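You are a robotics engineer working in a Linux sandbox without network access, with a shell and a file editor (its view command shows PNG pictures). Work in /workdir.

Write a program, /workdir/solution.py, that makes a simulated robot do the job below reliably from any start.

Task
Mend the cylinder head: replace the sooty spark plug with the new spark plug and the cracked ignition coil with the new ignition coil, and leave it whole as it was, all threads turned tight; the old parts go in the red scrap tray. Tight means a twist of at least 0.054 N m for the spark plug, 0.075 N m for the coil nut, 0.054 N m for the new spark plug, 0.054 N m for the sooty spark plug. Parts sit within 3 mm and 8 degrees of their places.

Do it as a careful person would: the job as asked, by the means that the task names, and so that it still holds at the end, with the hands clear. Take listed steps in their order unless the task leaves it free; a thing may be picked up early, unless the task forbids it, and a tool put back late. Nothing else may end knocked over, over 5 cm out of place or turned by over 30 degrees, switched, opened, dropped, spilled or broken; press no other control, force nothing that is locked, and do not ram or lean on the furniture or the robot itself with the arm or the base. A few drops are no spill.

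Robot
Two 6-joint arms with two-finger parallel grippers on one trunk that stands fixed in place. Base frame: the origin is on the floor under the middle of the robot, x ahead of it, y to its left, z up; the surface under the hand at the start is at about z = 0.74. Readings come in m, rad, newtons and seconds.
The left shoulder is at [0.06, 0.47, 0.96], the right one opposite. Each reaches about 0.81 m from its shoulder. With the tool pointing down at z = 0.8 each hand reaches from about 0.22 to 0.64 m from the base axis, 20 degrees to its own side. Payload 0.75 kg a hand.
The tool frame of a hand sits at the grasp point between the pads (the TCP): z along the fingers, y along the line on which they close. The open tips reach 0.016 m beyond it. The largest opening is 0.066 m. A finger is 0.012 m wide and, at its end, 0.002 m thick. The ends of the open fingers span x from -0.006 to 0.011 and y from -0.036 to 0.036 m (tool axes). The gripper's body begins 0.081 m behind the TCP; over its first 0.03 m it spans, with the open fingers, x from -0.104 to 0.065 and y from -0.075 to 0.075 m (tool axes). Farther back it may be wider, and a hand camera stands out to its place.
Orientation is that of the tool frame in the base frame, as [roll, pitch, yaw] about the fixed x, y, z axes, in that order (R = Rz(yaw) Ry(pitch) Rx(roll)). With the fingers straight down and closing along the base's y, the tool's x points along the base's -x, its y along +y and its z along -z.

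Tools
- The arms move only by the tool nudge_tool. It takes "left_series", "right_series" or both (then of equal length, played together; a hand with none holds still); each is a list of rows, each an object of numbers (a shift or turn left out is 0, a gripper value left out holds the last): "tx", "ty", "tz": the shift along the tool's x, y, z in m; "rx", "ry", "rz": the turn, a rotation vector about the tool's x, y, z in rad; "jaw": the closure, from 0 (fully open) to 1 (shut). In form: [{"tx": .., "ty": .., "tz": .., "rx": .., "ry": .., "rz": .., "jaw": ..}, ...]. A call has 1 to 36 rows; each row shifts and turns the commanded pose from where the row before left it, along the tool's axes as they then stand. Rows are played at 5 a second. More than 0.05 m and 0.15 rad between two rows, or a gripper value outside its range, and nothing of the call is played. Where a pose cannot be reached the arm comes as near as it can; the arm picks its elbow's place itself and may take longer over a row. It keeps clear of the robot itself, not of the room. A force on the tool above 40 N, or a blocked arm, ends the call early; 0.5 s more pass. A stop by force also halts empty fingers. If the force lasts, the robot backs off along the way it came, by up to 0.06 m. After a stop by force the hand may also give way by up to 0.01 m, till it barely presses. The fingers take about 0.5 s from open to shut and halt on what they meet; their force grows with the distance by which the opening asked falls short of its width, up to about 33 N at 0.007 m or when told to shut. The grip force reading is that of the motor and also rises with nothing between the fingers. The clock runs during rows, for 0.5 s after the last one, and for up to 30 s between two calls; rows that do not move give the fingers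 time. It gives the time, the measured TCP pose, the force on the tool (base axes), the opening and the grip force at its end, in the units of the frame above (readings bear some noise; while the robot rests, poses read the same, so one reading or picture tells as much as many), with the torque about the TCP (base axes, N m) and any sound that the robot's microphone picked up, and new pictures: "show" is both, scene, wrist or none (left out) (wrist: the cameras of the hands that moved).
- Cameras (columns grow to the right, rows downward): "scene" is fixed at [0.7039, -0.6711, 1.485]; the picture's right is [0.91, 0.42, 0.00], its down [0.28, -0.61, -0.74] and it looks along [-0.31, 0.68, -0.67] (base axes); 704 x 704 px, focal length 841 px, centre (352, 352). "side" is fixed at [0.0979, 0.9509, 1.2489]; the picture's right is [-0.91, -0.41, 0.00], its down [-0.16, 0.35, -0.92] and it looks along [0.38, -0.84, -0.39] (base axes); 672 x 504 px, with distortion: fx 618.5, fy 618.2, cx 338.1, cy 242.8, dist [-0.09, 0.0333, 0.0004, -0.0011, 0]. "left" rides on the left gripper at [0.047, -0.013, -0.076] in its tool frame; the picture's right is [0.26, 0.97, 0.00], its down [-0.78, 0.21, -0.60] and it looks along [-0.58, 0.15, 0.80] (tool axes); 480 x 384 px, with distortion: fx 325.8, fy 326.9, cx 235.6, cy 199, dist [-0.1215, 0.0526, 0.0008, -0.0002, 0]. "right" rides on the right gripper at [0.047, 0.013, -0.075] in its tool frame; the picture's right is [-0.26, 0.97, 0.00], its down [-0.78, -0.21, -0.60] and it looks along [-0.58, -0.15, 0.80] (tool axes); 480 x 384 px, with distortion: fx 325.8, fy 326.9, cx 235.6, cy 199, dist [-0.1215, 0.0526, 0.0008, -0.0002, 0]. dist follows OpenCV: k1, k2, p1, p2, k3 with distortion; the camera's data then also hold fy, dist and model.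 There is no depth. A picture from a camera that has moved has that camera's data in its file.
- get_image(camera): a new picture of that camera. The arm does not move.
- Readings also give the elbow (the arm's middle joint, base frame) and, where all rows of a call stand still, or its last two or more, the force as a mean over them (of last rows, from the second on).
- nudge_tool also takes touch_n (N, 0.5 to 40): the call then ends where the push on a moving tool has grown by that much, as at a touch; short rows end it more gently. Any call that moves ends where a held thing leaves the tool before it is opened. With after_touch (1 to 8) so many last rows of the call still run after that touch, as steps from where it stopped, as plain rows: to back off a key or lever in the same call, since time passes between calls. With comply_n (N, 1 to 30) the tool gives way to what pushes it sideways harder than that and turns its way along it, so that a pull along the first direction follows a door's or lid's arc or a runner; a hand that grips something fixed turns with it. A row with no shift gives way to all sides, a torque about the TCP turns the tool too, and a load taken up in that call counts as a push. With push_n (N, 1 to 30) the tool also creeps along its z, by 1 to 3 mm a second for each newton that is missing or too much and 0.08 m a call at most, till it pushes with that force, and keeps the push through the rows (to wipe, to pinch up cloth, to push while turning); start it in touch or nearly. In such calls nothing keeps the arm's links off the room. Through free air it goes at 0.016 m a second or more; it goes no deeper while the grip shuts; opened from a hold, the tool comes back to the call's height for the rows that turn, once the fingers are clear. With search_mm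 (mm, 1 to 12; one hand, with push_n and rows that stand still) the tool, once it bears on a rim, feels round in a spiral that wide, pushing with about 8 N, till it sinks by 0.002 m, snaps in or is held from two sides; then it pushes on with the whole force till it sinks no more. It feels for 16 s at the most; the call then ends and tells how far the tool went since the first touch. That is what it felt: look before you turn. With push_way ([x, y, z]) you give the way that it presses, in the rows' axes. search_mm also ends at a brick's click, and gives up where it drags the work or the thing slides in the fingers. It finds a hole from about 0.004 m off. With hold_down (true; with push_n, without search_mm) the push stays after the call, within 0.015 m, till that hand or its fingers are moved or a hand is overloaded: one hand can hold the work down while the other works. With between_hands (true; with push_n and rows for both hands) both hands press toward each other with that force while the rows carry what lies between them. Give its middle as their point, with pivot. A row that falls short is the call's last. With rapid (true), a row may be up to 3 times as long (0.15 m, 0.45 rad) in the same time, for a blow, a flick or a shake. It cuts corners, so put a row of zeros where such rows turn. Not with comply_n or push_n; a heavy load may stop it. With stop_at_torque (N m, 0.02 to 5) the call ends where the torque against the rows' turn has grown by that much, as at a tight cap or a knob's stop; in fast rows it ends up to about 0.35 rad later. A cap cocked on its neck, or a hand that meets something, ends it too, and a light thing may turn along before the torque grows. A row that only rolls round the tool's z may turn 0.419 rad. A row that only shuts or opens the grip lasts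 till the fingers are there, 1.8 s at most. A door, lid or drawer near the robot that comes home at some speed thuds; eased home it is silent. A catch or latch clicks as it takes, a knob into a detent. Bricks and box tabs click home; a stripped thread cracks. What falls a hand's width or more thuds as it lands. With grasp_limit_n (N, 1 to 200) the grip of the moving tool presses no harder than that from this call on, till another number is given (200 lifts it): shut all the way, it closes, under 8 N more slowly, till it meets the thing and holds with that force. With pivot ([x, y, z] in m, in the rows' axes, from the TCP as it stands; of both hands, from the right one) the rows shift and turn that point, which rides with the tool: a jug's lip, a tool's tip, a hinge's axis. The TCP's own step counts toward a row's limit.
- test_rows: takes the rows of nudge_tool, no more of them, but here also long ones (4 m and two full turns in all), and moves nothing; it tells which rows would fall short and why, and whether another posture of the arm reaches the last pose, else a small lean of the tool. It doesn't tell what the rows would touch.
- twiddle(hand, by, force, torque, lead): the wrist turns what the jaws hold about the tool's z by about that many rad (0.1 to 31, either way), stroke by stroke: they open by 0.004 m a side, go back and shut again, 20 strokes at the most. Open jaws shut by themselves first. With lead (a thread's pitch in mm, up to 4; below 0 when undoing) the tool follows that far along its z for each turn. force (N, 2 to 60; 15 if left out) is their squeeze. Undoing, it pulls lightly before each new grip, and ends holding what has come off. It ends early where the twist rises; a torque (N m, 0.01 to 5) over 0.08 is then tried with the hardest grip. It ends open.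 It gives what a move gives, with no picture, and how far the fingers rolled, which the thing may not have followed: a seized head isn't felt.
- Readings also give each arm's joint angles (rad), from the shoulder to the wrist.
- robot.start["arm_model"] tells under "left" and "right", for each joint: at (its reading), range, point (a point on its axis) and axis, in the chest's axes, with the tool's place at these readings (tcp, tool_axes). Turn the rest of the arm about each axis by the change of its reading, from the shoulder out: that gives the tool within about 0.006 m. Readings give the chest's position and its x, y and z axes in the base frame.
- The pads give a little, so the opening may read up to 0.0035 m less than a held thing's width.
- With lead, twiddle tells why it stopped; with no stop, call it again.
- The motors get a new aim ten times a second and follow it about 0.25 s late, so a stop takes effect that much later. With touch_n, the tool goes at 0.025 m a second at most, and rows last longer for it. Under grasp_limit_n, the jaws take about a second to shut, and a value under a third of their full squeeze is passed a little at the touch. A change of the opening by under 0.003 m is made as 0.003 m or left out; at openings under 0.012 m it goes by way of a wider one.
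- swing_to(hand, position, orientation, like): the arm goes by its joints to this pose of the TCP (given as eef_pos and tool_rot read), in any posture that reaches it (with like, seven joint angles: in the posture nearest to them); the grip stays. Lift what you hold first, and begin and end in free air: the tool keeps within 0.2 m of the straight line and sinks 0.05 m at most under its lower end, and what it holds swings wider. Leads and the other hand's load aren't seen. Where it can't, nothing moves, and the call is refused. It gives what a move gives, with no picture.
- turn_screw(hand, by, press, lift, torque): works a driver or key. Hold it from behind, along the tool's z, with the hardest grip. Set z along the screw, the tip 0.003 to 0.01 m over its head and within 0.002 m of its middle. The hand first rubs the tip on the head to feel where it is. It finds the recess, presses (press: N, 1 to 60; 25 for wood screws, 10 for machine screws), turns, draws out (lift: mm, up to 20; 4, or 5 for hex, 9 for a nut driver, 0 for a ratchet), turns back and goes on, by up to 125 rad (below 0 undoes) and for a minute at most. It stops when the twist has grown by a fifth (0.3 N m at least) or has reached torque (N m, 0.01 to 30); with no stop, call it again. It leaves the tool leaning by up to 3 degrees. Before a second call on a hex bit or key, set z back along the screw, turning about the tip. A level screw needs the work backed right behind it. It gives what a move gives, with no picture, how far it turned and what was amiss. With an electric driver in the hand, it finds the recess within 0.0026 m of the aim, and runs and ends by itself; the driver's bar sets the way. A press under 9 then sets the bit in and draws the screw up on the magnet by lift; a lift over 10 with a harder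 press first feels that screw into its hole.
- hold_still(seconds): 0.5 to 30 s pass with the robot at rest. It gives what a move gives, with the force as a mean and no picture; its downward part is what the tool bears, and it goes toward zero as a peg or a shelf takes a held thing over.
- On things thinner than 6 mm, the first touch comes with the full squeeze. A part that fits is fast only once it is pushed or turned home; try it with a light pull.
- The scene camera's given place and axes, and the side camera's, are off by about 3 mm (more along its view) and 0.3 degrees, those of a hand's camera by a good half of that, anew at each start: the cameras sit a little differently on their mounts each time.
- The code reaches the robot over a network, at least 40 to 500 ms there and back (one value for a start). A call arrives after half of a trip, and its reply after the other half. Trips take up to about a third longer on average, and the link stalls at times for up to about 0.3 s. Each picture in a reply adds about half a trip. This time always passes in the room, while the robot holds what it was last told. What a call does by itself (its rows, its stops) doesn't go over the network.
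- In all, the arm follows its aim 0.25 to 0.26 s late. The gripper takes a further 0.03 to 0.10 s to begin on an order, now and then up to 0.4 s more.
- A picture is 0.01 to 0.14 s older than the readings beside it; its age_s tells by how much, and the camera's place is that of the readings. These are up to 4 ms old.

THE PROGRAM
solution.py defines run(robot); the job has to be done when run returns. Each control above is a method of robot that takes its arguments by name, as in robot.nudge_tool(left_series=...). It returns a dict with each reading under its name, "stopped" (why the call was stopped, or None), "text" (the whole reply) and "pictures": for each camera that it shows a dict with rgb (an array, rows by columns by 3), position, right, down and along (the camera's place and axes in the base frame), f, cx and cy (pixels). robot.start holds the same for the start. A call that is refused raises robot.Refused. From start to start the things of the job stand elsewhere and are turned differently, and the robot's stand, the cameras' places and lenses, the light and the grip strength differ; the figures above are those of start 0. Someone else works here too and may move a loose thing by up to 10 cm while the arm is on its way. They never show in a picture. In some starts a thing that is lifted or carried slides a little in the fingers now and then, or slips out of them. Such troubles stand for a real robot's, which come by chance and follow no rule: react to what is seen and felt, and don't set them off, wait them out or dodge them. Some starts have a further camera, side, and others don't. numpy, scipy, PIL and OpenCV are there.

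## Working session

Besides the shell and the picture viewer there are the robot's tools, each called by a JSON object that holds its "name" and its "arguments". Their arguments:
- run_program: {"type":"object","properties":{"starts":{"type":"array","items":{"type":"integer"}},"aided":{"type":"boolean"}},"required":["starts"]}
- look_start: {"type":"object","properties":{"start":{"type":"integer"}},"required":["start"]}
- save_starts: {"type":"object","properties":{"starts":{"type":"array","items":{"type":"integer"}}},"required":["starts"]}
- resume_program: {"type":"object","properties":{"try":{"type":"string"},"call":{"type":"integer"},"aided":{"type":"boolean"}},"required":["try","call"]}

Start 0 reads:
time_s: 0.0
left_eef_pos: [0.3163, 0.1574, 1.0531]
left_tool_rot: [3.128, -0.007, 3.138]
left_wrist_force: [0.2, -0.4, 0.5]
left_ft_torque: [0.0, 0.0, -0.03]
left_finger_gap: 0.0661
left_gripper_force: 0.1
left_joint angles: [0.885, 0.164, 0.0, 1.386, -0.002, 1.609, 0.881]
left_elbow: [0.1279, 0.387, 1.2458]
right_eef_pos: [0.3202, -0.1477, 1.0531]
right_tool_rot: [-3.133, -0.012, -3.137]
right_wrist_force: [-0.5, 0.4, 0.2]
right_ft_torque: [-0.03, 0.03, -0.02]
right_finger_gap: 0.0661
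right_gripper_force: 0.0
right_joint angles: [0.89, 0.197, 0.0, 1.339, 0.003, 1.621, 0.885]
right_elbow: [0.134, -0.3789, 1.2421]
chest position: [-0.0, 0.0001, 0.9599]
chest axes: [[1.0, 0.0, 0.0], [0.0, 1.0, 0.0], [0.0, 0.0, 1.0]]
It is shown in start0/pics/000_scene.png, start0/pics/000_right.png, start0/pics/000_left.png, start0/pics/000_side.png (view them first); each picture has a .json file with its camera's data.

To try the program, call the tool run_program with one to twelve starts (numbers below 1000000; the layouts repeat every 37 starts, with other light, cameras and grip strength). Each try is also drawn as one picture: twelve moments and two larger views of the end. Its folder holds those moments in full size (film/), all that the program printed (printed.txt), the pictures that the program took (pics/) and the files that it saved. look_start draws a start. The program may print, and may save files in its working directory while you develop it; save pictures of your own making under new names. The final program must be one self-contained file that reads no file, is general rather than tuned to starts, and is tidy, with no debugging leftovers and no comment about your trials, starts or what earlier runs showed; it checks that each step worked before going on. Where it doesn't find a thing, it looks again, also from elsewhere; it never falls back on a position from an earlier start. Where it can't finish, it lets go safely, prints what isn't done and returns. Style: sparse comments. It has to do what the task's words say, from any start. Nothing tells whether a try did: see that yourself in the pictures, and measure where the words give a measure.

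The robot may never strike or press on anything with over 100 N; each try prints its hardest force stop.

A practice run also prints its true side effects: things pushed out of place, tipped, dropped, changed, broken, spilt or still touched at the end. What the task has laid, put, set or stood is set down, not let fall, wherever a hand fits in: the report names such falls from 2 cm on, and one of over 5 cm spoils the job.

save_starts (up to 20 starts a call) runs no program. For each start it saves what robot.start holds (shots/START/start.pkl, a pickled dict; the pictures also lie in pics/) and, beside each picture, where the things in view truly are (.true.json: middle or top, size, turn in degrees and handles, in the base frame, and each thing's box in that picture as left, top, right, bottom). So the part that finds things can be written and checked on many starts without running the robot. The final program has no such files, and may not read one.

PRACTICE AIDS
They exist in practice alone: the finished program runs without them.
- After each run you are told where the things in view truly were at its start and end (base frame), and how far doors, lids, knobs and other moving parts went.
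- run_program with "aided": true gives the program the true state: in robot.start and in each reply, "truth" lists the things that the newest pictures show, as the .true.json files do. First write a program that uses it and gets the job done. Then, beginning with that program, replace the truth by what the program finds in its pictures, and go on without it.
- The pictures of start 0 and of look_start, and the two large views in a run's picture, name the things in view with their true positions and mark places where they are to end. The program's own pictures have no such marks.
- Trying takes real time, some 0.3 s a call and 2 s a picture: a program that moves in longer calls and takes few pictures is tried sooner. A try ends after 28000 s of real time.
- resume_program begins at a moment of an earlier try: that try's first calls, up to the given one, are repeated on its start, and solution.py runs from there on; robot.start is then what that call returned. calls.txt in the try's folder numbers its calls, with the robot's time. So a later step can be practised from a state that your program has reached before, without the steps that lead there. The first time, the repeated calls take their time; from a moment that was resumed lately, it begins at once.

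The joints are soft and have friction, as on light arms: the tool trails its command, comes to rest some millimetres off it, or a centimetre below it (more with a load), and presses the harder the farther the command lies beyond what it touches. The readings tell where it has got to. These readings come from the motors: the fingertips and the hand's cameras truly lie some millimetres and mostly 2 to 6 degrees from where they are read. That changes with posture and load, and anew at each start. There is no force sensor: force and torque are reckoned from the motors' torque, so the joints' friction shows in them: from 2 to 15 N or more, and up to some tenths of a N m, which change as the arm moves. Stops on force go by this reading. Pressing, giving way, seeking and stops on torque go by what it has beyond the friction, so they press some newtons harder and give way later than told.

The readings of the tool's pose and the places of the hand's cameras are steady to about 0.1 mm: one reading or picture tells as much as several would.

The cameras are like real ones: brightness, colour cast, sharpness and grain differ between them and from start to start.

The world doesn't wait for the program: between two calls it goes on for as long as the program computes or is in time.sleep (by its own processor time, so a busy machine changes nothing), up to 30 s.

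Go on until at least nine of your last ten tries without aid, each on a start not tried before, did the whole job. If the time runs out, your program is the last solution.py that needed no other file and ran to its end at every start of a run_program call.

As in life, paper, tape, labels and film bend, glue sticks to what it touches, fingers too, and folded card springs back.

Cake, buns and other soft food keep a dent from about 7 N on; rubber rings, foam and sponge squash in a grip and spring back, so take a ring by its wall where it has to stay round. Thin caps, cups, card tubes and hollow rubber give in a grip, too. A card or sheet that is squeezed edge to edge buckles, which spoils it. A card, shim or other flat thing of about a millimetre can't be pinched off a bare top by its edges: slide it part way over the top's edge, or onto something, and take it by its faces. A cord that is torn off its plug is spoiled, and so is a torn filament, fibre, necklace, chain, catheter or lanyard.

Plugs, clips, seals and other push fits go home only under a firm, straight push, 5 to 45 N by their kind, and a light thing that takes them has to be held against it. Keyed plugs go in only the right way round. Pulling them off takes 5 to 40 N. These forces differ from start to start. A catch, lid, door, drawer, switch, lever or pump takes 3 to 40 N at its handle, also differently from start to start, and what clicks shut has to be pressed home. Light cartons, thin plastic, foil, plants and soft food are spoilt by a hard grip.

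```bash
cd /workdir; ls -laR . | head -50; cat start0/pics/*.json; nproc; free -g; python3 -V; pip list 2>/dev/null
```

```text
.:
total 16
drwxr-xr-x  4 agent agent 4096 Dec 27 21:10 .
drwxr-xr-x 22 root  root  4096 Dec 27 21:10 ..
drwxr-xr-x  2 agent agent 4096 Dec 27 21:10 pics
drwxr-xr-x  3 agent agent 4096 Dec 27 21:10 start0

./pics:
total 8
drwxr-xr-x 2 agent agent 4096 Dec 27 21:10 .
drwxr-xr-x 4 agent agent 4096 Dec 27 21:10 ..

./start0:
total 12
drwxr-xr-x 3 agent agent 4096 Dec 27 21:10 .
drwxr-xr-x 4 agent agent 4096 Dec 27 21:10 ..
drwxr-xr-x 2 agent agent 4096 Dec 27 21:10 pics

./start0/pics:
total 1576
drwxr-xr-x 2 agent agent   4096 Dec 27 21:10 .
drwxr-xr-x 3 agent agent   4096 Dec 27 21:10 ..
-rw-r--r-- 1 agent agent    274 Jan  1  1970 000_left.json
-rw-r--r-- 1 agent agent 274714 Jan  1  1970 000_left.png
-rw-r--r-- 1 agent agent    277 Jan  1  1970 000_right.json
-rw-r--r-- 1 agent agent 208822 Jan  1  1970 000_right.png
-rw-r--r-- 1 agent agent    196 Jan  1  1970 000_scene.json
-rw-r--r-- 1 agent agent 651700 Jan  1  1970 000_scene.png
-rw-r--r-- 1 agent agent    276 Jan  1  1970 000_side.json
-rw-r--r-- 1 agent agent 445022 Jan  1  1970 000_side.png
{"position": [0.2697, 0.1438, 1.1285], "right": [-0.2533, 0.9673, 0.016], "down": [0.7803, 0.1945, 0.5944], "along": [0.5719, 0.163, -0.804], "f": 325.8, "cx": 235.6, "cy": 199.0, "fy": 326.9, "dist": [-0.1215, 0.0526, 0.0008, -0.0002, 0], "model": "radial", "age_s": 0.046}{"position": [0.273, -0.135, 1.1293], "right": [0.251, 0.9679, -0.0113], "down": [0.7833, -0.1962, 0.5898], "along": [0.5688, -0.1569, -0.8075], "f": 325.8, "cx": 235.6, "cy": 199.0, "fy": 326.9, "dist": [-0.1215, 0.0526, 0.0008, -0.0002, 0], "model": "radial", "age_s": 0.031}{"position": [0.7039, -0.6711, 1.485], "right": [0.9093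, 0.4161, 0.0], "down": [0.2781, -0.6076, -0.744], "along": [-0.3096, 0.6765, -0.6682], "f": 840.9, "cx": 352.0, "cy": 352.0, "age_s": 0.043}{"position": [0.0979, 0.9509, 1.2489], "right": [-0.9132, -0.4074, 0.0], "down": [-0.1579, 0.3539, -0.9218], "along": [0.3756, -0.8419, -0.3876], "f": 618.5, "cx": 338.1, "cy": 242.8, "fy": 618.2, "dist": [-0.09, 0.0333, 0.0004, -0.0011, 0], "model": "radial", "age_s": 0.016}2
               total        used        free      shared  buff/cache   available
Mem:               3           0           3           0           0           3
Swap:              0           0           0
Python 3.13.15
```

View /workdir/start0/pics/000_scene.png

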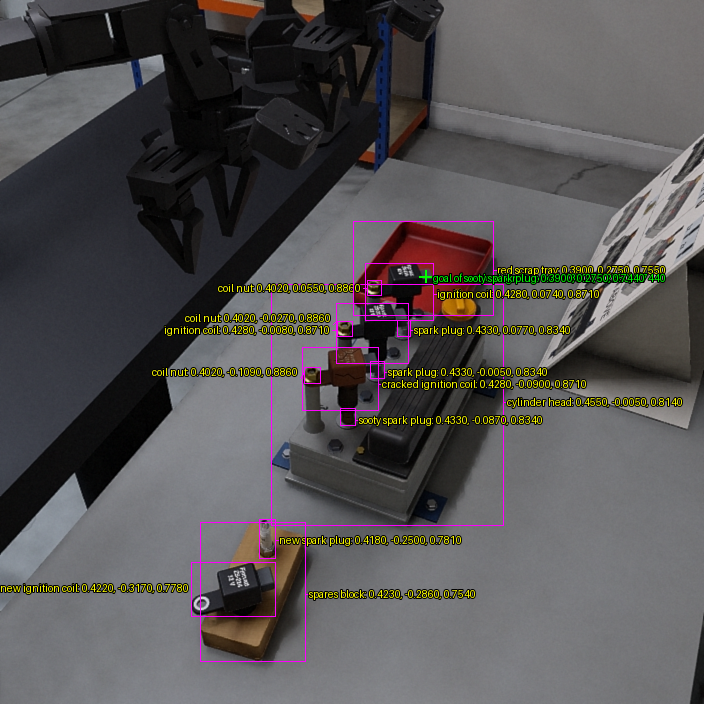

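View /workdir/start0/pics/000_right.png

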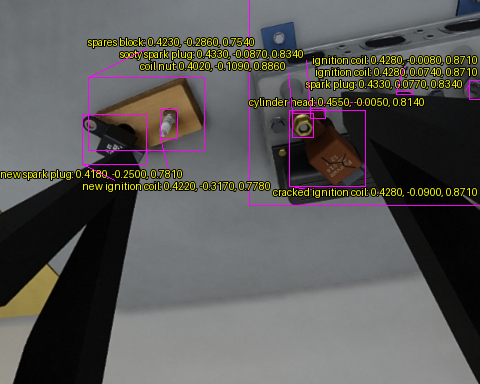

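View /workdir/start0/pics/000_left.png

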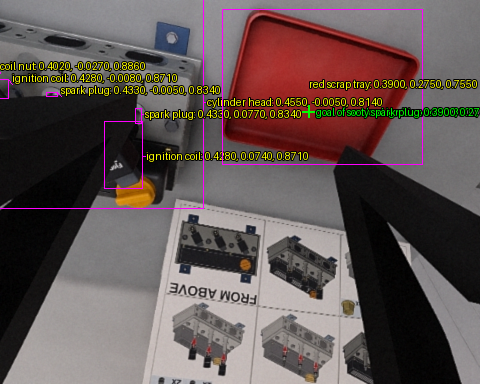

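View /workdir/start0/pics/000_side.png

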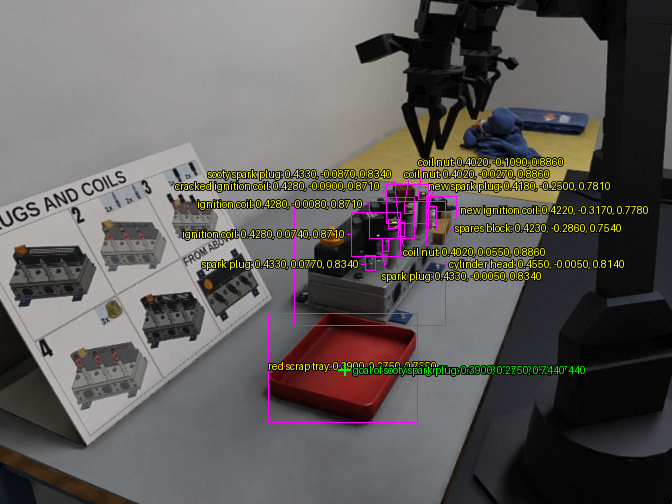

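{"name": "save_starts", "arguments": {"starts": [0,1,2,3,4,5,6,7,8,9,10,11,12,13,14,15,16,17,18,19]}}

```text
shots/0: start.pkl, pics/000_scene.true.json, pics/000_right.true.json, pics/000_left.true.json, pics/000_side.true.json
shots/1: start.pkl, pics/000_scene.true.json, pics/000_right.true.json, pics/000_left.true.json, pics/000_side.true.json
shots/2: start.pkl, pics/000_scene.true.json, pics/000_right.true.json, pics/000_left.true.json, pics/000_side.true.json
shots/3: start.pkl, pics/000_scene.true.json, pics/000_right.true.json, pics/000_left.true.json, pics/000_side.true.json
shots/4: start.pkl, pics/000_scene.true.json, pics/000_right.true.json, pics/000_left.true.json, pics/000_side.true.json
shots/5: start.pkl, pics/000_scene.true.json, pics/000_right.true.json, pics/000_left.true.json, pics/000_side.true.json
shots/6: start.pkl, pics/000_scene.true.json, pics/000_right.true.json, pics/000_left.true.json, pics/000_side.true.json
shots/7: start.pkl, pics/000_scene.true.json, pics/000_right.true.json, pics/000_left.true.json, pics/000_side.true.json
shots/8: start.pkl, pics/000_scene.true.json, pics/000_right.true.json, pics/000_left.true.json, pics/000_side.true.json
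shots/9: start.pkl, pics/000_scene.true.json, pics/000_right.true.json, pics/000_left.true.json, pics/000_side.true.json
shots/10: start.pkl, pics/000_scene.true.json, pics/000_right.true.json, pics/000_left.true.json, pics/000_side.true.json
shots/11: start.pkl, pics/000_scene.true.json, pics/000_right.true.json, pics/000_left.true.json, pics/000_side.true.json
shots/12: start.pkl, pics/000_scene.true.json, pics/000_right.true.json, pics/000_left.true.json, pics/000_side.true.json
shots/13: start.pkl, pics/000_scene.true.json, pics/000_right.true.json, pics/000_left.true.json, pics/000_side.true.json
shots/14: start.pkl, pics/000_scene.true.json, pics/000_right.true.json, pics/000_left.true.json, pics/000_side.true.json
shots/15: start.pkl, pics/000_scene.true.json, pics/000_right.true.json, pics/000_left.true.json, pics/000_side.true.json
shots/16: start.pkl, pics/000_scene.true.json, pics/000_right.true.json, pics/000_left.true.json, pics/000_side.true.json
shots/17: start.pkl, pics/000_scene.true.json, pics/000_right.true.json, pics/000_left.true.json, pics/000_side.true.json
shots/18: start.pkl, pics/000_scene.true.json, pics/000_right.true.json, pics/000_left.true.json, pics/000_side.true.json
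shots/19: start.pkl, pics/000_scene.true.json, pics/000_right.true.json, pics/000_left.true.json, pics/000_side.true.json
```

```bash
cd /workdir; python3 -c "
import numpy, scipy, PIL, cv2
print(numpy.__version__, scipy.__version__, PIL.__version__, cv2.__version__)
import pkgutil
print([m.name for m in pkgutil.iter_modules() if 'site-packages' in str(m.module_finder)])
"; which gcc g++ cc clang
```

```text
2.3.5 1.16.1 12.3.0 4.12.0
['OpenGL', 'PIL', 'absl', 'etils', 'fsspec', 'glfw', 'importlib_resources', 'mujoco', 'numpy', 'scipy', 'typing_extensions', 'zipp']which: no gcc in (/usr/local/sbin:/usr/local/bin:/usr/sbin:/usr/bin:/sbin:/bin)
which: no g++ in (/usr/local/sbin:/usr/local/bin:/usr/sbin:/usr/bin:/sbin:/bin)
which: no cc in (/usr/local/sbin:/usr/local/bin:/usr/sbin:/usr/bin:/sbin:/bin)
which: no clang in (/usr/local/sbin:/usr/local/bin:/usr/sbin:/usr/bin:/sbin:/bin)
```

```bash
cd /workdir; ls shots/0 shots/0/pics; cat shots/0/pics/000_scene.true.json; echo; python3 -c "
import pickle
d=pickle.load(open('shots/0/start.pkl','rb'))
for k,v in d.items():
    if k=='pictures':
        for c,p in v.items(): print(c,{a:(b if a!='rgb' else b.shape) for a,b in p.items()})
    else: print(k,repr(v))
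"
```

```text
shots/0:
pics
start.pkl

shots/0/pics:
000_left.json
000_left.png
000_left.true.json
000_right.json
000_right.png
000_right.true.json
000_scene.json
000_scene.png
000_scene.true.json
000_side.json
000_side.png
000_side.true.json
{"time_s": 0.0, "things": [{"name": "cylinder head", "centre": [0.455, -0.005, 0.814], "size": [0.284, 0.204, 0.148], "yaw": -90.0, "tilt": 0, "foot_top_z": [0.74, 0.888], "box": [271, 284, 503, 525]}, {"name": "spark plug", "centre": [0.433, 0.077, 0.834], "size": [0.016, 0.015, 0.072], "yaw": -90.0, "tilt": 0, "foot_top_z": [0.798, 0.87], "box": [397, 320, 410, 336]}, {"name": "ignition coil", "centre": [0.428, 0.074, 0.871], "size": [0.057, 0.072, 0.067], "yaw": -90.0, "tilt": 0, "foot_top_z": [0.837, 0.904], "box": [365, 263, 433, 320]}, {"name": "coil nut", "centre": [0.402, 0.055, 0.886], "size": [0.017, 0.017, 0.01], "yaw": -90.0, "tilt": 0, "foot_top_z": [0.881, 0.891], "box": [367, 280, 381, 295]}, {"name": "spark plug", "centre": [0.433, -0.005, 0.834], "size": [0.016, 0.015, 0.072], "yaw": -90.0, "tilt": 0, "foot_top_z": [0.798, 0.87], "box": [370, 361, 384, 378]}, {"name": "ignition coil", "centre": [0.428, -0.008, 0.871], "size": [0.057, 0.072, 0.067], "yaw": -90.0, "tilt": 0, "foot_top_z": [0.837, 0.904], "box": [336, 303, 408, 363]}, {"name": "coil nut", "centre": [0.402, -0.027, 0.886], "size": [0.017, 0.017, 0.01], "yaw": -90.0, "tilt": 0, "foot_top_z": [0.881, 0.891], "box": [337, 321, 352, 336]}, {"name": "new spark plug", "centre": [0.418, -0.25, 0.781], "size": [0.016, 0.015, 0.072], "yaw": -82.0, "tilt": 0, "foot_top_z": [0.745, 0.817], "box": [259, 519, 275, 558]}, {"name": "new ignition coil", "centre": [0.422, -0.317, 0.778], "size": [0.057, 0.072, 0.067], "yaw": -82.0, "tilt": 0, "foot_top_z": [0.745, 0.812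], "box": [191, 562, 275, 616]}, {"name": "coil nut", "centre": [0.402, -0.109, 0.886], "size": [0.017, 0.017, 0.01], "yaw": -90.0, "tilt": 0, "foot_top_z": [0.881, 0.891], "box": [304, 367, 320, 383]}, {"name": "sooty spark plug", "centre": [0.433, -0.087, 0.834], "size": [0.016, 0.015, 0.072], "yaw": -90.0, "tilt": 0, "foot_top_z": [0.798, 0.87], "box": [340, 408, 355, 425]}, {"name": "cracked ignition coil", "centre": [0.428, -0.09, 0.871], "size": [0.057, 0.072, 0.067], "yaw": -90.0, "tilt": 0, "foot_top_z": [0.837, 0.904], "box": [302, 347, 378, 410]}, {"name": "red scrap tray", "top": [0.39, 0.275, 0.744], "size": [0.194, 0.144], "yaw": -90.0}, {"name": "red scrap tray", "centre": [0.39, 0.275, 0.755], "size": [0.2, 0.15, 0.03], "yaw": -90.0, "tilt": 0, "foot_top_z": [0.74, 0.77], "box": [353, 221, 493, 315]}, {"name": "spares block", "centre": [0.423, -0.286, 0.754], "size": [0.13, 0.06, 0.028], "yaw": -82.0, "tilt": 0, "foot_top_z": [0.74, 0.768], "box": [200, 522, 305, 661]}]}
stopped None
text 'time_s: 0.0\nleft_eef_pos: [0.3163, 0.1574, 1.0531]\nleft_tool_rot: [3.128, -0.007, 3.138]\nleft_wrist_force: [0.2, -0.4, 0.5]\nleft_ft_torque: [0.0, 0.0, -0.03]\nleft_finger_gap: 0.0661\nleft_gripper_force: 0.1\nleft_joint angles: [0.885, 0.164, 0.0, 1.386, -0.002, 1.609, 0.881]\nleft_elbow: [0.1279, 0.387, 1.2458]\nright_eef_pos: [0.3202, -0.1477, 1.0531]\nright_tool_rot: [-3.133, -0.012, -3.137]\nright_wrist_force: [-0.5, 0.4, 0.2]\nright_ft_torque: [-0.03, 0.03, -0.02]\nright_finger_gap: 0.0661\nright_gripper_force: 0.0\nright_joint angles: [0.89, 0.197, 0.0, 1.339, 0.003, 1.621, 0.885]\nright_elbow: [0.134, -0.3789, 1.2421]\nchest position: [-0.0, 0.0001, 0.9599]\nchest axes: [[1.0, 0.0, 0.0], [0.0, 1.0, 0.0], [0.0, 0.0, 1.0]]'
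time_s 0.0
left_eef_pos [0.3163, 0.1574, 1.0531]
left_tool_rot [3.128, -0.007, 3.138]
left_wrist_force [0.2, -0.4, 0.5]
left_ft_torque [0.0, 0.0, -0.03]
left_finger_gap 0.0661
left_gripper_force 0.1
left_joint angles [0.885, 0.164, 0.0, 1.386, -0.002, 1.609, 0.881]
left_elbow [0.1279, 0.387, 1.2458]
right_eef_pos [0.3202, -0.1477, 1.0531]
right_tool_rot [-3.133, -0.012, -3.137]
right_wrist_force [-0.5, 0.4, 0.2]
right_ft_torque [-0.03, 0.03, -0.02]
right_finger_gap 0.0661
right_gripper_force 0.0
right_joint angles [0.89, 0.197, 0.0, 1.339, 0.003, 1.621, 0.885]
right_elbow [0.134, -0.3789, 1.2421]
chest position [-0.0, 0.0001, 0.9599]
chest axes [[1.0, 0.0, 0.0], [0.0, 1.0, 0.0], [0.0, 0.0, 1.0]]
scene {'position': array([ 0.7039, -0.6711,  1.485 ]), 'right': array([0.9093, 0.4161, 0.    ]), 'down': array([ 0.2781, -0.6076, -0.744 ]), 'along': array([-0.3096,  0.6765, -0.6682]), 'f': 840.9, 'cx': 352.0, 'cy': 352.0, 'age_s': 0.043, 'rgb': (704, 704, 3)}
right {'position': array([ 0.273 , -0.135 ,  1.1293]), 'right': array([ 0.251 ,  0.9679, -0.0113]), 'down': array([ 0.7833, -0.1962,  0.5898]), 'along': array([ 0.5688, -0.1569, -0.8075]), 'f': 325.8, 'cx': 235.6, 'cy': 199.0, 'fy': 326.9, 'dist': array([-0.1215,  0.0526,  0.0008, -0.0002,  0.    ]), 'model': 'radial', 'age_s': 0.031, 'rgb': (384, 480, 3)}
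left {'position': array([0.2697, 0.1438, 1.1285]), 'right': array([-0.2533,  0.9673,  0.016 ]), 'down': array([0.7803, 0.1945, 0.5944]), 'along': array([ 0.5719,  0.163 , -0.804 ]), 'f': 325.8, 'cx': 235.6, 'cy': 199.0, 'fy': 326.9, 'dist': array([-0.1215,  0.0526,  0.0008, -0.0002,  0.    ]), 'model': 'radial', 'age_s': 0.046, 'rgb': (384, 480, 3)}
side {'position': array([0.0979, 0.9509, 1.2489]), 'right': array([-0.9132, -0.4074,  0.    ]), 'down': array([-0.1579,  0.3539, -0.9218]), 'along': array([ 0.3756, -0.8419, -0.3876]), 'f': 618.5, 'cx': 338.1, 'cy': 242.8, 'fy': 618.2, 'dist': array([-0.09  ,  0.0333,  0.0004, -0.0011,  0.    ]), 'model': 'radial', 'age_s': 0.016, 'rgb': (504, 672, 3)}
arm_model {'left': {'at': [0.88523, 0.16389, 0.00017, 1.38527, -0.00244, 1.60884, 0.88157], 'range': [[-3.05433, 3.05433], [-1.81514, 1.22173], [0.0, 0.0], [0.03491, 3.10669], [-3.05433, 3.05433], [-1.8326, 2.19911], [-3.05433, 3.05433]], 'point': [[0.06, 0.47, -0.048], [0.06, 0.47, 0.0], [0.06, 0.47, 0.0], [0.1282, 0.3866, 0.2863], [0.2548, 0.2319, 0.2906], [0.3181, 0.1545, 0.2928], [0.3172, 0.156, 0.188]], 'axis': [[0.0, 0.0, -1.0], [0.774, 0.6332, 0.0], [0.0, 0.0, 0.0], [0.774, 0.6332, 0.0], [-0.633, 0.7738, -0.0217], [0.774, 0.6332, 0.0024], [0.0085, -0.0141, 0.9999]], 'slides': [False, False, False, False, False, False, False], 'tcp': [0.3165, 0.1573, 0.093], 'tool_axes': [[-1.0, 0.0027, 0.0077], [0.0028, 0.9999, 0.0141], [-0.0077, 0.0141, -0.9999]]}, 'right': {'at': [0.88994, 0.19775, 0.00017, 1.33832, 0.00401, 1.62071, 0.88436], 'range': [[-3.05433, 3.05433], [-1.81514, 1.22173], [0.0, 0.0], [0.03491, 3.10669], [-3.05433, 3.05433], [-1.8326, 2.19911], [-3.05433, 3.05433]], 'point': [[0.06, -0.47, -0.0481], [0.06, -0.47, 0.0], [0.06, -0.47, 0.0], [0.1339, -0.3788, 0.2824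], [0.2597, -0.2235, 0.2894], [0.3226, -0.1458, 0.2929], [0.3212, -0.1468, 0.1881]], 'axis': [[0.0, 0.0, 1.0], [-0.7771, 0.6294, 0.0], [0.0, 0.0, 0.0], [-0.7771, 0.6294, 0.0], [0.629, 0.7766, 0.0347], [-0.7772, 0.6293, 0.004], [-0.0127, -0.0093, -0.9999]], 'slides': [False, False, False, False, False, False, False], 'tcp': [0.3201, -0.1477, 0.0931], 'tool_axes': [[-0.9999, -0.005, 0.012], [-0.0051, 0.9999, -0.0093], [-0.0119, -0.0093, -0.9999]]}}
```

{"name": "save_starts", "arguments": {"starts": [20,21,22,23,24,25,26,27,28,29,30,31,32,33,34,35,36]}}

```text
shots/20: start.pkl, pics/000_scene.true.json, pics/000_right.true.json, pics/000_left.true.json, pics/000_side.true.json
shots/21: start.pkl, pics/000_scene.true.json, pics/000_right.true.json, pics/000_left.true.json, pics/000_side.true.json
shots/22: start.pkl, pics/000_scene.true.json, pics/000_right.true.json, pics/000_left.true.json, pics/000_side.true.json
shots/23: start.pkl, pics/000_scene.true.json, pics/000_right.true.json, pics/000_left.true.json, pics/000_side.true.json
shots/24: start.pkl, pics/000_scene.true.json, pics/000_right.true.json, pics/000_left.true.json, pics/000_side.true.json
shots/25: start.pkl, pics/000_scene.true.json, pics/000_right.true.json, pics/000_left.true.json, pics/000_side.true.json
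shots/26: start.pkl, pics/000_scene.true.json, pics/000_right.true.json, pics/000_left.true.json, pics/000_side.true.json
shots/27: start.pkl, pics/000_scene.true.json, pics/000_right.true.json, pics/000_left.true.json, pics/000_side.true.json
shots/28: start.pkl, pics/000_scene.true.json, pics/000_right.true.json, pics/000_left.true.json, pics/000_side.true.json
shots/29: start.pkl, pics/000_scene.true.json, pics/000_right.true.json, pics/000_left.true.json, pics/000_side.true.json
shots/30: start.pkl, pics/000_scene.true.json, pics/000_right.true.json, pics/000_left.true.json, pics/000_side.true.json
shots/31: start.pkl, pics/000_scene.true.json, pics/000_right.true.json, pics/000_left.true.json, pics/000_side.true.json
shots/32: start.pkl, pics/000_scene.true.json, pics/000_right.true.json, pics/000_left.true.json, pics/000_side.true.json
shots/33: start.pkl, pics/000_scene.true.json, pics/000_right.true.json, pics/000_left.true.json, pics/000_side.true.json
shots/34: start.pkl, pics/000_scene.true.json, pics/000_right.true.json, pics/000_left.true.json, pics/000_side.true.json
shots/35: start.pkl, pics/000_scene.true.json, pics/000_right.true.json, pics/000_left.true.json, pics/000_side.true.json
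shots/36: start.pkl, pics/000_scene.true.json, pics/000_right.true.json, pics/000_left.true.json, pics/000_side.true.json
```

```bash
cd /workdir; mkdir -p dev; cat > dev/lay.py <<'E'
import json,pickle,glob,numpy as np
for s in range(37):
    T={}
    L=[]
    for f in glob.glob(f'shots/{s}/pics/*.true.json'):
        for t in json.load(open(f))['things']:
            if 'centre' in t:
                k=(t['name'],tuple(t['centre']))
                T[k]=t
    d=pickle.load(open(f'shots/{s}/start.pkl','rb'))
    def g(n):
        r=[t for k,t in T.items() if k[0]==n]
        return ' '.join(f"{t['centre']}/{t['yaw']:.0f}" for t in r)
    print(s,'head',g('cylinder head'),'soot',g('sooty spark plug'),'crk',g('cracked ignition coil'),'blk',g('spares block'),'np',g('new spark plug'),'nc',g('new ignition coil'),'tray',g('red scrap tray'), len([1 for k in T if k[0]=='coil nut']), set(k[0] for k in T)-{'cylinder head','sooty spark plug','cracked ignition coil','spares block','new spark plug','new ignition coil','red scrap tray','coil nut','spark plug','ignition coil'})
for s in range(37):
    d=pickle.load(open(f'shots/{s}/start.pkl','rb'))
    p=d['pictures']
    print(s,list(p),p['scene']['position'],p['scene']['f'],p['scene']['rgb'].shape,p['left']['f'],d['left_eef_pos'],d['right_eef_pos'],d['chest position'], p['side']['position'] if 'side' in p else '')
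E
python3 dev/lay.py
```

```text
0 head [0.455, -0.005, 0.814]/-90 soot [0.433, -0.087, 0.834]/-90 crk [0.428, -0.09, 0.871]/-90 blk [0.423, -0.286, 0.754]/-82 np [0.418, -0.25, 0.781]/-82 nc [0.422, -0.317, 0.778]/-82 tray [0.39, 0.275, 0.755]/-90 3 set()
1 head [0.405, -0.055, 0.814]/-90 soot [0.383, -0.137, 0.834]/-90 crk [0.378, -0.14, 0.871]/-90 blk [0.417, -0.344, 0.754]/-124 np [0.437, -0.315, 0.781]/-124 nc [0.396, -0.367, 0.778]/-124 tray [0.34, 0.225, 0.755]/-90 3 {'leaflet'}
2 head [0.455, -0.005, 0.814]/-90 soot [0.433, -0.087, 0.834]/-90 crk [0.428, -0.09, 0.871]/-90 blk [0.292, -0.205, 0.754]/-81 np [0.286, -0.17, 0.781]/-81 nc [0.292, -0.236, 0.778]/-81 tray [0.39, 0.275, 0.755]/-90 3 {'leaflet'}
3 head [0.455, -0.005, 0.814]/-90 soot [0.433, -0.087, 0.834]/-90 crk [0.428, -0.09, 0.871]/-90 blk [0.34, -0.233, 0.754]/-102 np [0.347, -0.198, 0.781]/-102 nc [0.329, -0.262, 0.778]/-102 tray [0.39, 0.275, 0.755]/-90 3 {'leaflet'}
4 head [0.405, -0.005, 0.814]/-90 soot [0.383, -0.087, 0.834]/-90 crk [0.378, -0.09, 0.871]/-90 blk [0.378, -0.309, 0.754]/-80 np [0.372, -0.273, 0.781]/-80 nc [0.379, -0.34, 0.778]/-80 tray [0.34, 0.275, 0.755]/-90 3 {'leaflet'}
5 head [0.405, -0.055, 0.814]/-90 soot [0.383, -0.137, 0.834]/-90 crk [0.378, -0.14, 0.871]/-90 blk [0.419, -0.264, 0.754]/-83 np [0.415, -0.229, 0.781]/-83 nc [0.418, -0.295, 0.778]/-83 tray [0.34, 0.225, 0.755]/-90 3 set()
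6 head [0.455, -0.105, 0.814]/-90 soot [0.433, -0.187, 0.834]/-90 crk [0.428, -0.19, 0.871]/-90 blk  np [0.464, -0.372, 0.781]/-92 nc [0.457, -0.439, 0.778]/-92 tray [0.39, 0.175, 0.755]/-90 3 set()
7 head [0.405, -0.055, 0.814]/-90 soot [0.383, -0.137, 0.834]/-90 crk [0.378, -0.14, 0.871]/-90 blk [0.454, -0.325, 0.754]/-123 np [0.473, -0.294, 0.781]/-123 nc [0.433, -0.348, 0.778]/-123 tray [0.34, 0.225, 0.755]/-90 3 set()
8 head [0.405, 0.045, 0.814]/-90 soot [0.383, -0.037, 0.834]/-90 crk [0.378, -0.04, 0.871]/-90 blk [0.418, -0.183, 0.754]/-117 np [0.435, -0.151, 0.781]/-117 nc [0.4, -0.208, 0.778]/-117 tray [0.34, 0.325, 0.755]/-90 3 set()
9 head [0.455, -0.005, 0.814]/-90 soot [0.433, -0.087, 0.834]/-90 crk [0.428, -0.09, 0.871]/-90 blk [0.321, -0.242, 0.754]/-83 np [0.317, -0.207, 0.781]/-83 nc [0.32, -0.274, 0.778]/-83 tray [0.39, 0.275, 0.755]/-90 3 set()
10 head [0.405, -0.155, 0.814]/-90 soot [0.383, -0.237, 0.834]/-90 crk [0.378, -0.24, 0.871]/-90 blk [0.379, -0.372, 0.754]/-114 np [0.394, -0.34, 0.781]/-114 nc [0.362, -0.399, 0.778]/-114 tray [0.34, 0.125, 0.755]/-90 3 {'leaflet'}
11 head [0.405, -0.105, 0.814]/-90 soot [0.383, -0.187, 0.834]/-90 crk [0.378, -0.19, 0.871]/-90 blk [0.42, -0.375, 0.754]/-55 np [0.399, -0.345, 0.781]/-55 nc [0.433, -0.403, 0.778]/-55 tray [0.34, 0.175, 0.755]/-90 3 {'leaflet'}
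12 head [0.405, -0.055, 0.814]/-90 soot [0.383, -0.137, 0.834]/-90 crk [0.378, -0.14, 0.871]/-90 blk [0.45, -0.352, 0.754]/-105 np [0.459, -0.317, 0.781]/-105 nc [0.437, -0.38, 0.778]/-105 tray [0.34, 0.225, 0.755]/-90 3 {'leaflet'}
13 head [0.405, -0.055, 0.814]/-90 soot [0.383, -0.137, 0.834]/-90 crk [0.378, -0.14, 0.871]/-90 blk [0.435, -0.365, 0.754]/-62 np [0.418, -0.334, 0.781]/-62 nc [0.445, -0.395, 0.778]/-62 tray [0.34, 0.225, 0.755]/-90 3 {'leaflet'}
14 head [0.455, -0.005, 0.814]/-90 soot [0.433, -0.087, 0.834]/-90 crk [0.428, -0.09, 0.871]/-90 blk [0.493, -0.254, 0.754]/-56 np [0.474, -0.224, 0.781]/-56 nc [0.506, -0.283, 0.778]/-56 tray [0.39, 0.275, 0.755]/-90 3 {'leaflet'}
15 head [0.405, -0.055, 0.814]/-90 soot [0.383, -0.137, 0.834]/-90 crk [0.378, -0.14, 0.871]/-90 blk [0.354, -0.339, 0.754]/-61 np [0.336, -0.308, 0.781]/-61 nc [0.364, -0.368, 0.778]/-61 tray [0.34, 0.225, 0.755]/-90 3 set()
16 head [0.405, -0.055, 0.814]/-90 soot [0.383, -0.137, 0.834]/-90 crk [0.378, -0.14, 0.871]/-90 blk [0.394, -0.275, 0.754]/-99 np [0.399, -0.24, 0.781]/-99 nc [0.385, -0.305, 0.778]/-99 tray [0.34, 0.225, 0.755]/-90 3 {'leaflet'}
17 head [0.405, -0.055, 0.814]/-90 soot [0.383, -0.137, 0.834]/-90 crk [0.378, -0.14, 0.871]/-90 blk [0.37, -0.362, 0.754]/-70 np [0.358, -0.329, 0.781]/-70 nc [0.376, -0.393, 0.778]/-70 tray [0.34, 0.225, 0.755]/-90 3 {'leaflet'}
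18 head [0.455, -0.005, 0.814]/-90 soot [0.433, -0.087, 0.834]/-90 crk [0.428, -0.09, 0.871]/-90 blk [0.329, -0.172, 0.754]/-58 np [0.31, -0.142, 0.781]/-58 nc [0.341, -0.201, 0.778]/-58 tray [0.39, 0.275, 0.755]/-90 3 {'leaflet'}
19 head [0.405, -0.055, 0.814]/-90 soot [0.383, -0.137, 0.834]/-90 crk [0.378, -0.14, 0.871]/-90 blk [0.322, -0.351, 0.754]/-114 np [0.337, -0.318, 0.781]/-114 nc [0.305, -0.377, 0.778]/-114 tray [0.34, 0.225, 0.755]/-90 3 {'leaflet'}
20 head [0.405, -0.055, 0.814]/-90 soot [0.383, -0.137, 0.834]/-90 crk [0.378, -0.14, 0.871]/-90 blk [0.394, -0.272, 0.754]/-77 np [0.387, -0.237, 0.781]/-77 nc [0.396, -0.303, 0.778]/-77 tray [0.34, 0.225, 0.755]/-90 3 {'leaflet'}
21 head [0.405, -0.055, 0.814]/-90 soot [0.383, -0.137, 0.834]/-90 crk [0.378, -0.14, 0.871]/-90 blk [0.43, -0.281, 0.754]/-95 np [0.433, -0.245, 0.781]/-95 nc [0.423, -0.311, 0.778]/-95 tray [0.34, 0.225, 0.755]/-90 3 {'leaflet'}
22 head [0.405, -0.105, 0.814]/-90 soot [0.383, -0.187, 0.834]/-90 crk [0.378, -0.19, 0.871]/-90 blk [0.342, -0.368, 0.754]/-69 np [0.329, -0.334, 0.781]/-69 nc [0.349, -0.398, 0.778]/-69 tray [0.34, 0.175, 0.755]/-90 3 {'leaflet'}
23 head [0.505, -0.055, 0.814]/-90 soot [0.483, -0.137, 0.834]/-90 crk [0.478, -0.14, 0.871]/-90 blk [0.326, -0.206, 0.754]/-98 np [0.331, -0.17, 0.781]/-98 nc [0.317, -0.235, 0.778]/-98 tray [0.44, 0.225, 0.755]/-90 3 {'leaflet'}
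24 head [0.455, -0.005, 0.814]/-90 soot [0.433, -0.087, 0.834]/-90 crk [0.428, -0.09, 0.871]/-90 blk [0.437, -0.274, 0.754]/-62 np [0.42, -0.242, 0.781]/-62 nc [0.447, -0.303, 0.778]/-62 tray [0.39, 0.275, 0.755]/-90 3 {'leaflet'}
25 head [0.405, -0.055, 0.814]/-90 soot [0.383, -0.137, 0.834]/-90 crk [0.378, -0.14, 0.871]/-90 blk [0.382, -0.346, 0.754]/-57 np [0.363, -0.315, 0.781]/-57 nc [0.394, -0.374, 0.778]/-57 tray [0.34, 0.225, 0.755]/-90 3 set()
26 head [0.505, -0.155, 0.814]/-90 soot [0.483, -0.237, 0.834]/-90 crk [0.478, -0.24, 0.871]/-90 blk [0.351, -0.28, 0.754]/-102 np [0.358, -0.245, 0.781]/-102 nc [0.34, -0.309, 0.778]/-102 tray [0.44, 0.125, 0.755]/-90 3 set()
27 head [0.405, -0.055, 0.814]/-90 soot [0.383, -0.137, 0.834]/-90 crk [0.378, -0.14, 0.871]/-90 blk [0.472, -0.298, 0.754]/-128 np [0.494, -0.269, 0.781]/-128 nc [0.45, -0.319, 0.778]/-128 tray [0.34, 0.225, 0.755]/-90 3 {'leaflet'}
28 head [0.505, -0.055, 0.814]/-90 soot [0.483, -0.137, 0.834]/-90 crk [0.478, -0.14, 0.871]/-90 blk [0.426, -0.292, 0.754]/-66 np [0.412, -0.259, 0.781]/-66 nc [0.434, -0.322, 0.778]/-66 tray [0.44, 0.225, 0.755]/-90 3 set()
29 head [0.455, -0.055, 0.814]/-90 soot [0.433, -0.137, 0.834]/-90 crk [0.428, -0.14, 0.871]/-90 blk [0.443, -0.344, 0.754]/-50 np [0.42, -0.316, 0.781]/-50 nc [0.459, -0.371, 0.778]/-50 tray [0.39, 0.225, 0.755]/-90 3 set()
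30 head [0.455, -0.005, 0.814]/-90 soot [0.433, -0.087, 0.834]/-90 crk [0.428, -0.09, 0.871]/-90 blk [0.451, -0.28, 0.754]/-113 np [0.465, -0.247, 0.781]/-113 nc [0.434, -0.306, 0.778]/-113 tray [0.39, 0.275, 0.755]/-90 3 {'leaflet'}
31 head [0.405, -0.055, 0.814]/-90 soot [0.383, -0.137, 0.834]/-90 crk [0.378, -0.14, 0.871]/-90 blk [0.441, -0.308, 0.754]/-103 np [0.449, -0.273, 0.781]/-103 nc [0.429, -0.337, 0.778]/-103 tray [0.34, 0.225, 0.755]/-90 3 {'leaflet'}
32 head [0.405, -0.105, 0.814]/-90 soot [0.383, -0.187, 0.834]/-90 crk [0.378, -0.19, 0.871]/-90 blk [0.463, -0.36, 0.754]/-101 np [0.47, -0.325, 0.781]/-101 nc [0.453, -0.389, 0.778]/-101 tray [0.34, 0.175, 0.755]/-90 3 {'leaflet'}
33 head [0.455, -0.005, 0.814]/-90 soot [0.433, -0.087, 0.834]/-90 crk [0.428, -0.09, 0.871]/-90 blk [0.379, -0.224, 0.754]/-117 np [0.395, -0.192, 0.781]/-117 nc [0.361, -0.249, 0.778]/-117 tray [0.39, 0.275, 0.755]/-90 3 {'leaflet'}
34 head [0.505, -0.055, 0.814]/-90 soot [0.483, -0.137, 0.834]/-90 crk [0.478, -0.14, 0.871]/-90 blk [0.446, -0.302, 0.754]/-125 np [0.467, -0.273, 0.781]/-125 nc [0.424, -0.324, 0.778]/-125 tray [0.44, 0.225, 0.755]/-90 3 set()
35 head [0.455, -0.155, 0.814]/-90 soot [0.433, -0.237, 0.834]/-90 crk [0.428, -0.24, 0.871]/-90 blk [0.472, -0.454, 0.754]/-83 np [0.468, -0.419, 0.781]/-83 nc [0.471, -0.486, 0.778]/-83 tray [0.39, 0.125, 0.755]/-90 3 set()
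36 head [0.455, -0.005, 0.814]/-90 soot [0.433, -0.087, 0.834]/-90 crk [0.428, -0.09, 0.871]/-90 blk [0.344, -0.241, 0.754]/-104 np [0.353, -0.206, 0.781]/-104 nc [0.333, -0.27, 0.778]/-104 tray [0.39, 0.275, 0.755]/-90 3 set()
0 ['scene', 'right', 'left', 'side'] [ 0.7039 -0.6711  1.485 ] 840.9 (704, 704, 3) 325.8 [0.3163, 0.1574, 1.0531] [0.3202, -0.1477, 1.0531] [-0.0, 0.0001, 0.9599] [0.0979 0.9509 1.2489]
1 ['scene', 'right', 'left', 'side'] [-0.1252  0.0021  1.51  ] 312.8 (704, 704, 3) 325.8 [0.2762, 0.0845, 1.0529] [0.3151, -0.1594, 1.053] [0.0001, 0.0001, 0.96] [0.6012 1.0507 1.4421]
2 ['scene', 'right', 'left', 'side'] [ 0.7061 -0.2932  1.6542] 814.7 (704, 704, 3) 325.8 [0.3021, 0.1839, 1.0911] [0.3313, -0.1204, 1.0525] [-0.0, 0.0001, 0.9599] [0.0822 0.8335 1.1075]
3 ['scene', 'right', 'left', 'side'] [-0.3187  0.5393  1.1006] 890.7 (704, 704, 3) 325.8 [0.328, 0.131, 1.0523] [0.3186, -0.1518, 1.0533] [0.0001, 0.0001, 0.96] [-0.2797 -2.5161  1.5848]
4 ['scene', 'right', 'left', 'side'] [-0.5281  0.6791  2.2725] 967.1 (704, 704, 3) 325.8 [0.3277, 0.1305, 1.0531] [0.3317, -0.1193, 1.0525] [0.0001, 0.0002, 0.9601] [-0.01   -0.8165  1.1438]
5 ['scene', 'right', 'left', 'side'] [ 0.0477 -0.8203  1.1323] 967.1 (704, 704, 3) 325.8 [0.2799, 0.0731, 1.0939] [0.3046, -0.1789, 1.0829] [0.0001, -0.0001, 0.9599] [0.242  0.9874 1.1323]
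6 ['scene', 'right', 'left', 'side'] [-0.0311 -0.7656  1.3947] 966.6 (704, 704, 3) 325.8 [0.2849, 0.0428, 1.052] [0.2914, -0.2002, 1.1209] [0.0, -0.0001, 0.9598] [0.7253 0.9829 1.44  ]
7 ['scene', 'right', 'left', 'side'] [-0.6582  1.0169  1.9476] 967.1 (704, 704, 3) 325.8 [0.2795, 0.0708, 1.053] [0.303, -0.1815, 1.1266] [-0.0, 0.0, 0.9602] [ 0.1517 -0.8601  1.2747]
8 ['scene', 'right', 'left', 'side'] [-0.2471 -0.2617  1.611 ] 747.0 (704, 704, 3) 325.8 [0.3034, 0.1822, 1.1022] [0.2808, -0.0647, 1.0526] [-0.0001, -0.0001, 0.96] [0.0986 1.0516 1.203 ]
9 ['scene', 'right', 'left', 'side'] [ 0.2045 -0.6978  1.4312] 843.7 (704, 704, 3) 325.8 [0.3068, 0.1756, 1.0733] [0.2718, -0.0971, 1.1063] [0.0001, -0.0001, 0.9599] [-0.0646  0.7433  1.3139]
10 ['scene', 'right', 'left', 'side'] [-0.6497  0.7046  2.0654] 967.1 (704, 704, 3) 325.8 [0.2878, -0.0061, 1.0514] [0.2906, -0.3008, 1.1582] [0.0001, -0.0001, 0.9601] [-0.4153  0.436   1.1251]
11 ['scene', 'right', 'left', 'side'] [-0.5909  0.8948  2.0503] 967.1 (704, 704, 3) 325.8 [0.2811, 0.0665, 1.0523] [0.2762, -0.2211, 1.1516] [-0.0, 0.0, 0.96] [ 0.0561 -0.8567  1.3371]
12 ['scene', 'right', 'left', 'side'] [-0.2662  0.5747  1.417 ] 637.5 (704, 704, 3) 325.8 [0.2785, 0.0768, 1.0525] [0.2973, -0.1914, 1.1119] [-0.0, -0.0001, 0.9601] [ 0.1583 -0.8557  1.3079]
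13 ['scene', 'right', 'left', 'side'] [ 0.1111 -0.7897  1.5045] 889.8 (704, 704, 3) 325.8 [0.3301, 0.1259, 1.0524] [0.3101, -0.1695, 1.1197] [0.0001, -0.0, 0.96] [-0.0197  1.1588  1.2078]
14 ['scene', 'right', 'left', 'side'] [ 0.1582 -0.718   1.3802] 915.5 (704, 704, 3) 325.8 [0.3034, 0.1816, 1.0831] [0.2779, -0.077, 1.0521] [0.0002, 0.0001, 0.9599] [-0.3428  0.5151  1.1636]
15 ['scene', 'right', 'left', 'side'] [ 0.6534 -0.4891  1.7022] 787.0 (704, 704, 3) 325.8 [0.2807, 0.068, 1.0925] [0.3116, -0.1665, 1.0534] [0.0, 0.0003, 0.9599] [-0.0817  1.1812  1.2977]
16 ['scene', 'right', 'left', 'side'] [-0.3737  0.7287  2.2106] 967.1 (704, 704, 3) 325.8 [0.3317, 0.1213, 1.0525] [0.3859, -0.234, 1.0532] [0.0001, -0.0, 0.9603] [-0.367   0.4652  1.162 ]
17 ['scene', 'right', 'left', 'side'] [-0.4105 -0.3999  1.4831] 674.5 (704, 704, 3) 325.8 [0.2813, 0.0643, 1.0526] [0.3224, -0.1432, 1.0528] [-0.0, 0.0, 0.96] [0.1292 0.9617 1.13  ]
18 ['scene', 'right', 'left', 'side'] [ 0.6089 -0.4131  1.6591] 880.7 (704, 704, 3) 325.8 [0.3252, 0.1384, 1.0529] [0.3279, -0.1292, 1.053] [-0.0001, -0.0, 0.96] [0.081  0.8626 1.2191]
19 ['scene', 'right', 'left', 'side'] [0.669  0.6452 2.0155] 876.5 (704, 704, 3) 325.8 [0.2788, 0.0751, 1.0529] [0.3846, -0.2361, 1.0539] [-0.0001, -0.0001, 0.96] [-0.0375 -0.8271  1.2297]
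20 ['scene', 'right', 'left', 'side'] [-1.0867  1.0929  2.0735] 967.1 (704, 704, 3) 325.8 [0.3305, 0.1239, 1.0523] [0.3164, -0.1565, 1.0536] [0.0, -0.0001, 0.9599] [-0.3209  0.5028  1.1978]
21 ['scene', 'right', 'left', 'side'] [ 0.3351 -0.7398  1.4712] 879.1 (704, 704, 3) 325.8 [0.3329, 0.1174, 1.0523] [0.2975, -0.1916, 1.1394] [-0.0001, -0.0001, 0.96] [-0.2115  0.7526  1.2093]
22 ['scene', 'right', 'left', 'side'] [-0.5488  0.561   2.1982] 967.1 (704, 704, 3) 325.8 [0.2861, 0.0359, 1.0516] [0.3819, -0.258, 1.053] [-0.0, -0.0002, 0.9599] [-0.3181  0.4836  1.2261]
23 ['scene', 'right', 'left', 'side'] [-1.1172  1.0144  2.2153] 967.1 (704, 704, 3) 325.8 [0.3331, 0.1165, 1.0526] [0.3127, -0.7312, 1.0691] [-0.0001, -0.0001, 0.9599] [-0.4824  0.3305  1.2034]
24 ['scene', 'right', 'left', 'side'] [ 0.0474 -0.6706  1.4417] 851.0 (704, 704, 3) 325.8 [0.3323, 0.1204, 1.0525] [0.2618, -0.1214, 1.0976] [-0.0, 0.0003, 0.96] [0.0025 0.7989 1.1862]
25 ['scene', 'right', 'left', 'side'] [0.1907 0.8498 1.4756] 782.7 (704, 704, 3) 325.8 [0.2752, 0.0896, 1.0781] [0.3089, -0.1711, 1.0959] [-0.0002, 0.0, 0.9599] [-0.1849  1.5302  1.6494]
26 ['scene', 'right', 'left', 'side'] [ 0.1824 -0.7776  1.3026] 839.5 (704, 704, 3) 325.8 [0.2845, 0.0453, 1.052] [0.3169, -0.2737, 1.1367] [0.0001, 0.0001, 0.9602] [-0.2192  0.4711  1.2085]
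27 ['scene', 'right', 'left', 'side'] [-0.186  -1.3222  1.7724] 967.1 (704, 704, 3) 325.8 [0.3268, 0.1321, 1.0532] [0.3186, -0.1516, 1.0533] [0.0, -0.0002, 0.9602] [ 0.0345 -0.78    1.2589]
28 ['scene', 'right', 'left', 'side'] [0.2467 0.7116 1.3916] 680.1 (704, 704, 3) 325.8 [0.2777, 0.0771, 1.0524] [0.3106, -0.1686, 1.1141] [-0.0002, 0.0, 0.9599] [ 0.1183 -0.7912  1.2129]
29 ['scene', 'right', 'left', 'side'] [0.1772 0.725  1.6109] 711.6 (704, 704, 3) 325.8 [0.2765, 0.0838, 1.0528] [0.2946, -0.1959, 1.1122] [-0.0001, -0.0001, 0.9599] [ 0.0265 -0.88    1.1294]
30 ['scene', 'right', 'left', 'side'] [ 0.1389 -0.6755  1.4578] 871.1 (704, 704, 3) 325.8 [0.3297, 0.1266, 1.0522] [0.2671, -0.1098, 1.0986] [0.0, -0.0001, 0.96] [-0.0797 -1.4195  1.5932]
31 ['scene', 'right', 'left', 'side'] [ 0.6501 -0.5527  1.6025] 754.1 (704, 704, 3) 325.8 [0.2766, 0.0819, 1.0767] [0.3467, -0.2331, 1.0538] [0.0, 0.0002, 0.9603] [-0.0267  0.8781  1.2558]
32 ['scene', 'right', 'left', 'side'] [0.646  0.5569 1.5022] 673.0 (704, 704, 3) 325.8 [0.2871, 0.0253, 1.0511] [0.2861, -0.2083, 1.1335] [0.0, 0.0002, 0.96] [-0.0376 -0.8251  1.3196]
33 ['scene', 'right', 'left', 'side'] [ 0.3098 -0.6808  1.4389] 870.5 (704, 704, 3) 325.8 [0.3584, 0.2144, 1.0532] [0.2737, -0.0909, 1.053] [0.0, 0.0, 0.9601] [-0.4094  0.8853  1.4497]
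34 ['scene', 'right', 'left', 'side'] [ 0.6706 -0.9966  2.2464] 967.1 (704, 704, 3) 325.8 [0.3241, 0.1408, 1.0528] [0.3595, -0.2126, 1.0535] [-0.0002, 0.0002, 0.9601] [0.2702 0.8322 1.1041]
35 ['scene', 'right', 'left', 'side'] [0.0568 1.0346 1.6039] 967.1 (704, 704, 3) 325.8 [0.2872, 0.0259, 1.0515] [0.3507, -0.2701, 1.078] [0.0001, -0.0, 0.96] [ 0.1082 -0.9935  1.1933]
36 ['scene', 'right', 'left', 'side'] [ 0.4003 -0.7229  1.3859] 850.6 (704, 704, 3) 325.8 [0.3117, 0.1674, 1.0824] [0.3167, -0.1546, 1.053] [0.0, 0.0, 0.96] [0.118  0.7906 1.2926]
```

```bash
cd /workdir; cat > dev/mont.py <<'E'
import sys,pickle,cv2,numpy as np
cam=sys.argv[1]; ss=[int(a) for a in sys.argv[4:]]; n=int(sys.argv[2]); w=int(sys.argv[3])
ims=[]
for s in ss:
    d=pickle.load(open(f'shots/{s}/start.pkl','rb'))
    im=d['pictures'][cam]['rgb'][...,::-1]
    im=cv2.resize(im,(w,int(w*im.shape[0]/im.shape[1])),interpolation=cv2.INTER_AREA)
    cv2.putText(im,str(s),(5,20),0,0.7,(0,255,0),2)
    ims.append(im)
while len(ims)%n: ims.append(ims[0]*0)
cv2.imwrite('dev/m.png',np.vstack([np.hstack(ims[i:i+n]) for i in range(0,len(ims),n)]))
E
python3 dev/mont.py scene 3 560 0 1 2 3 4 5
```

```text
(no output)
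```

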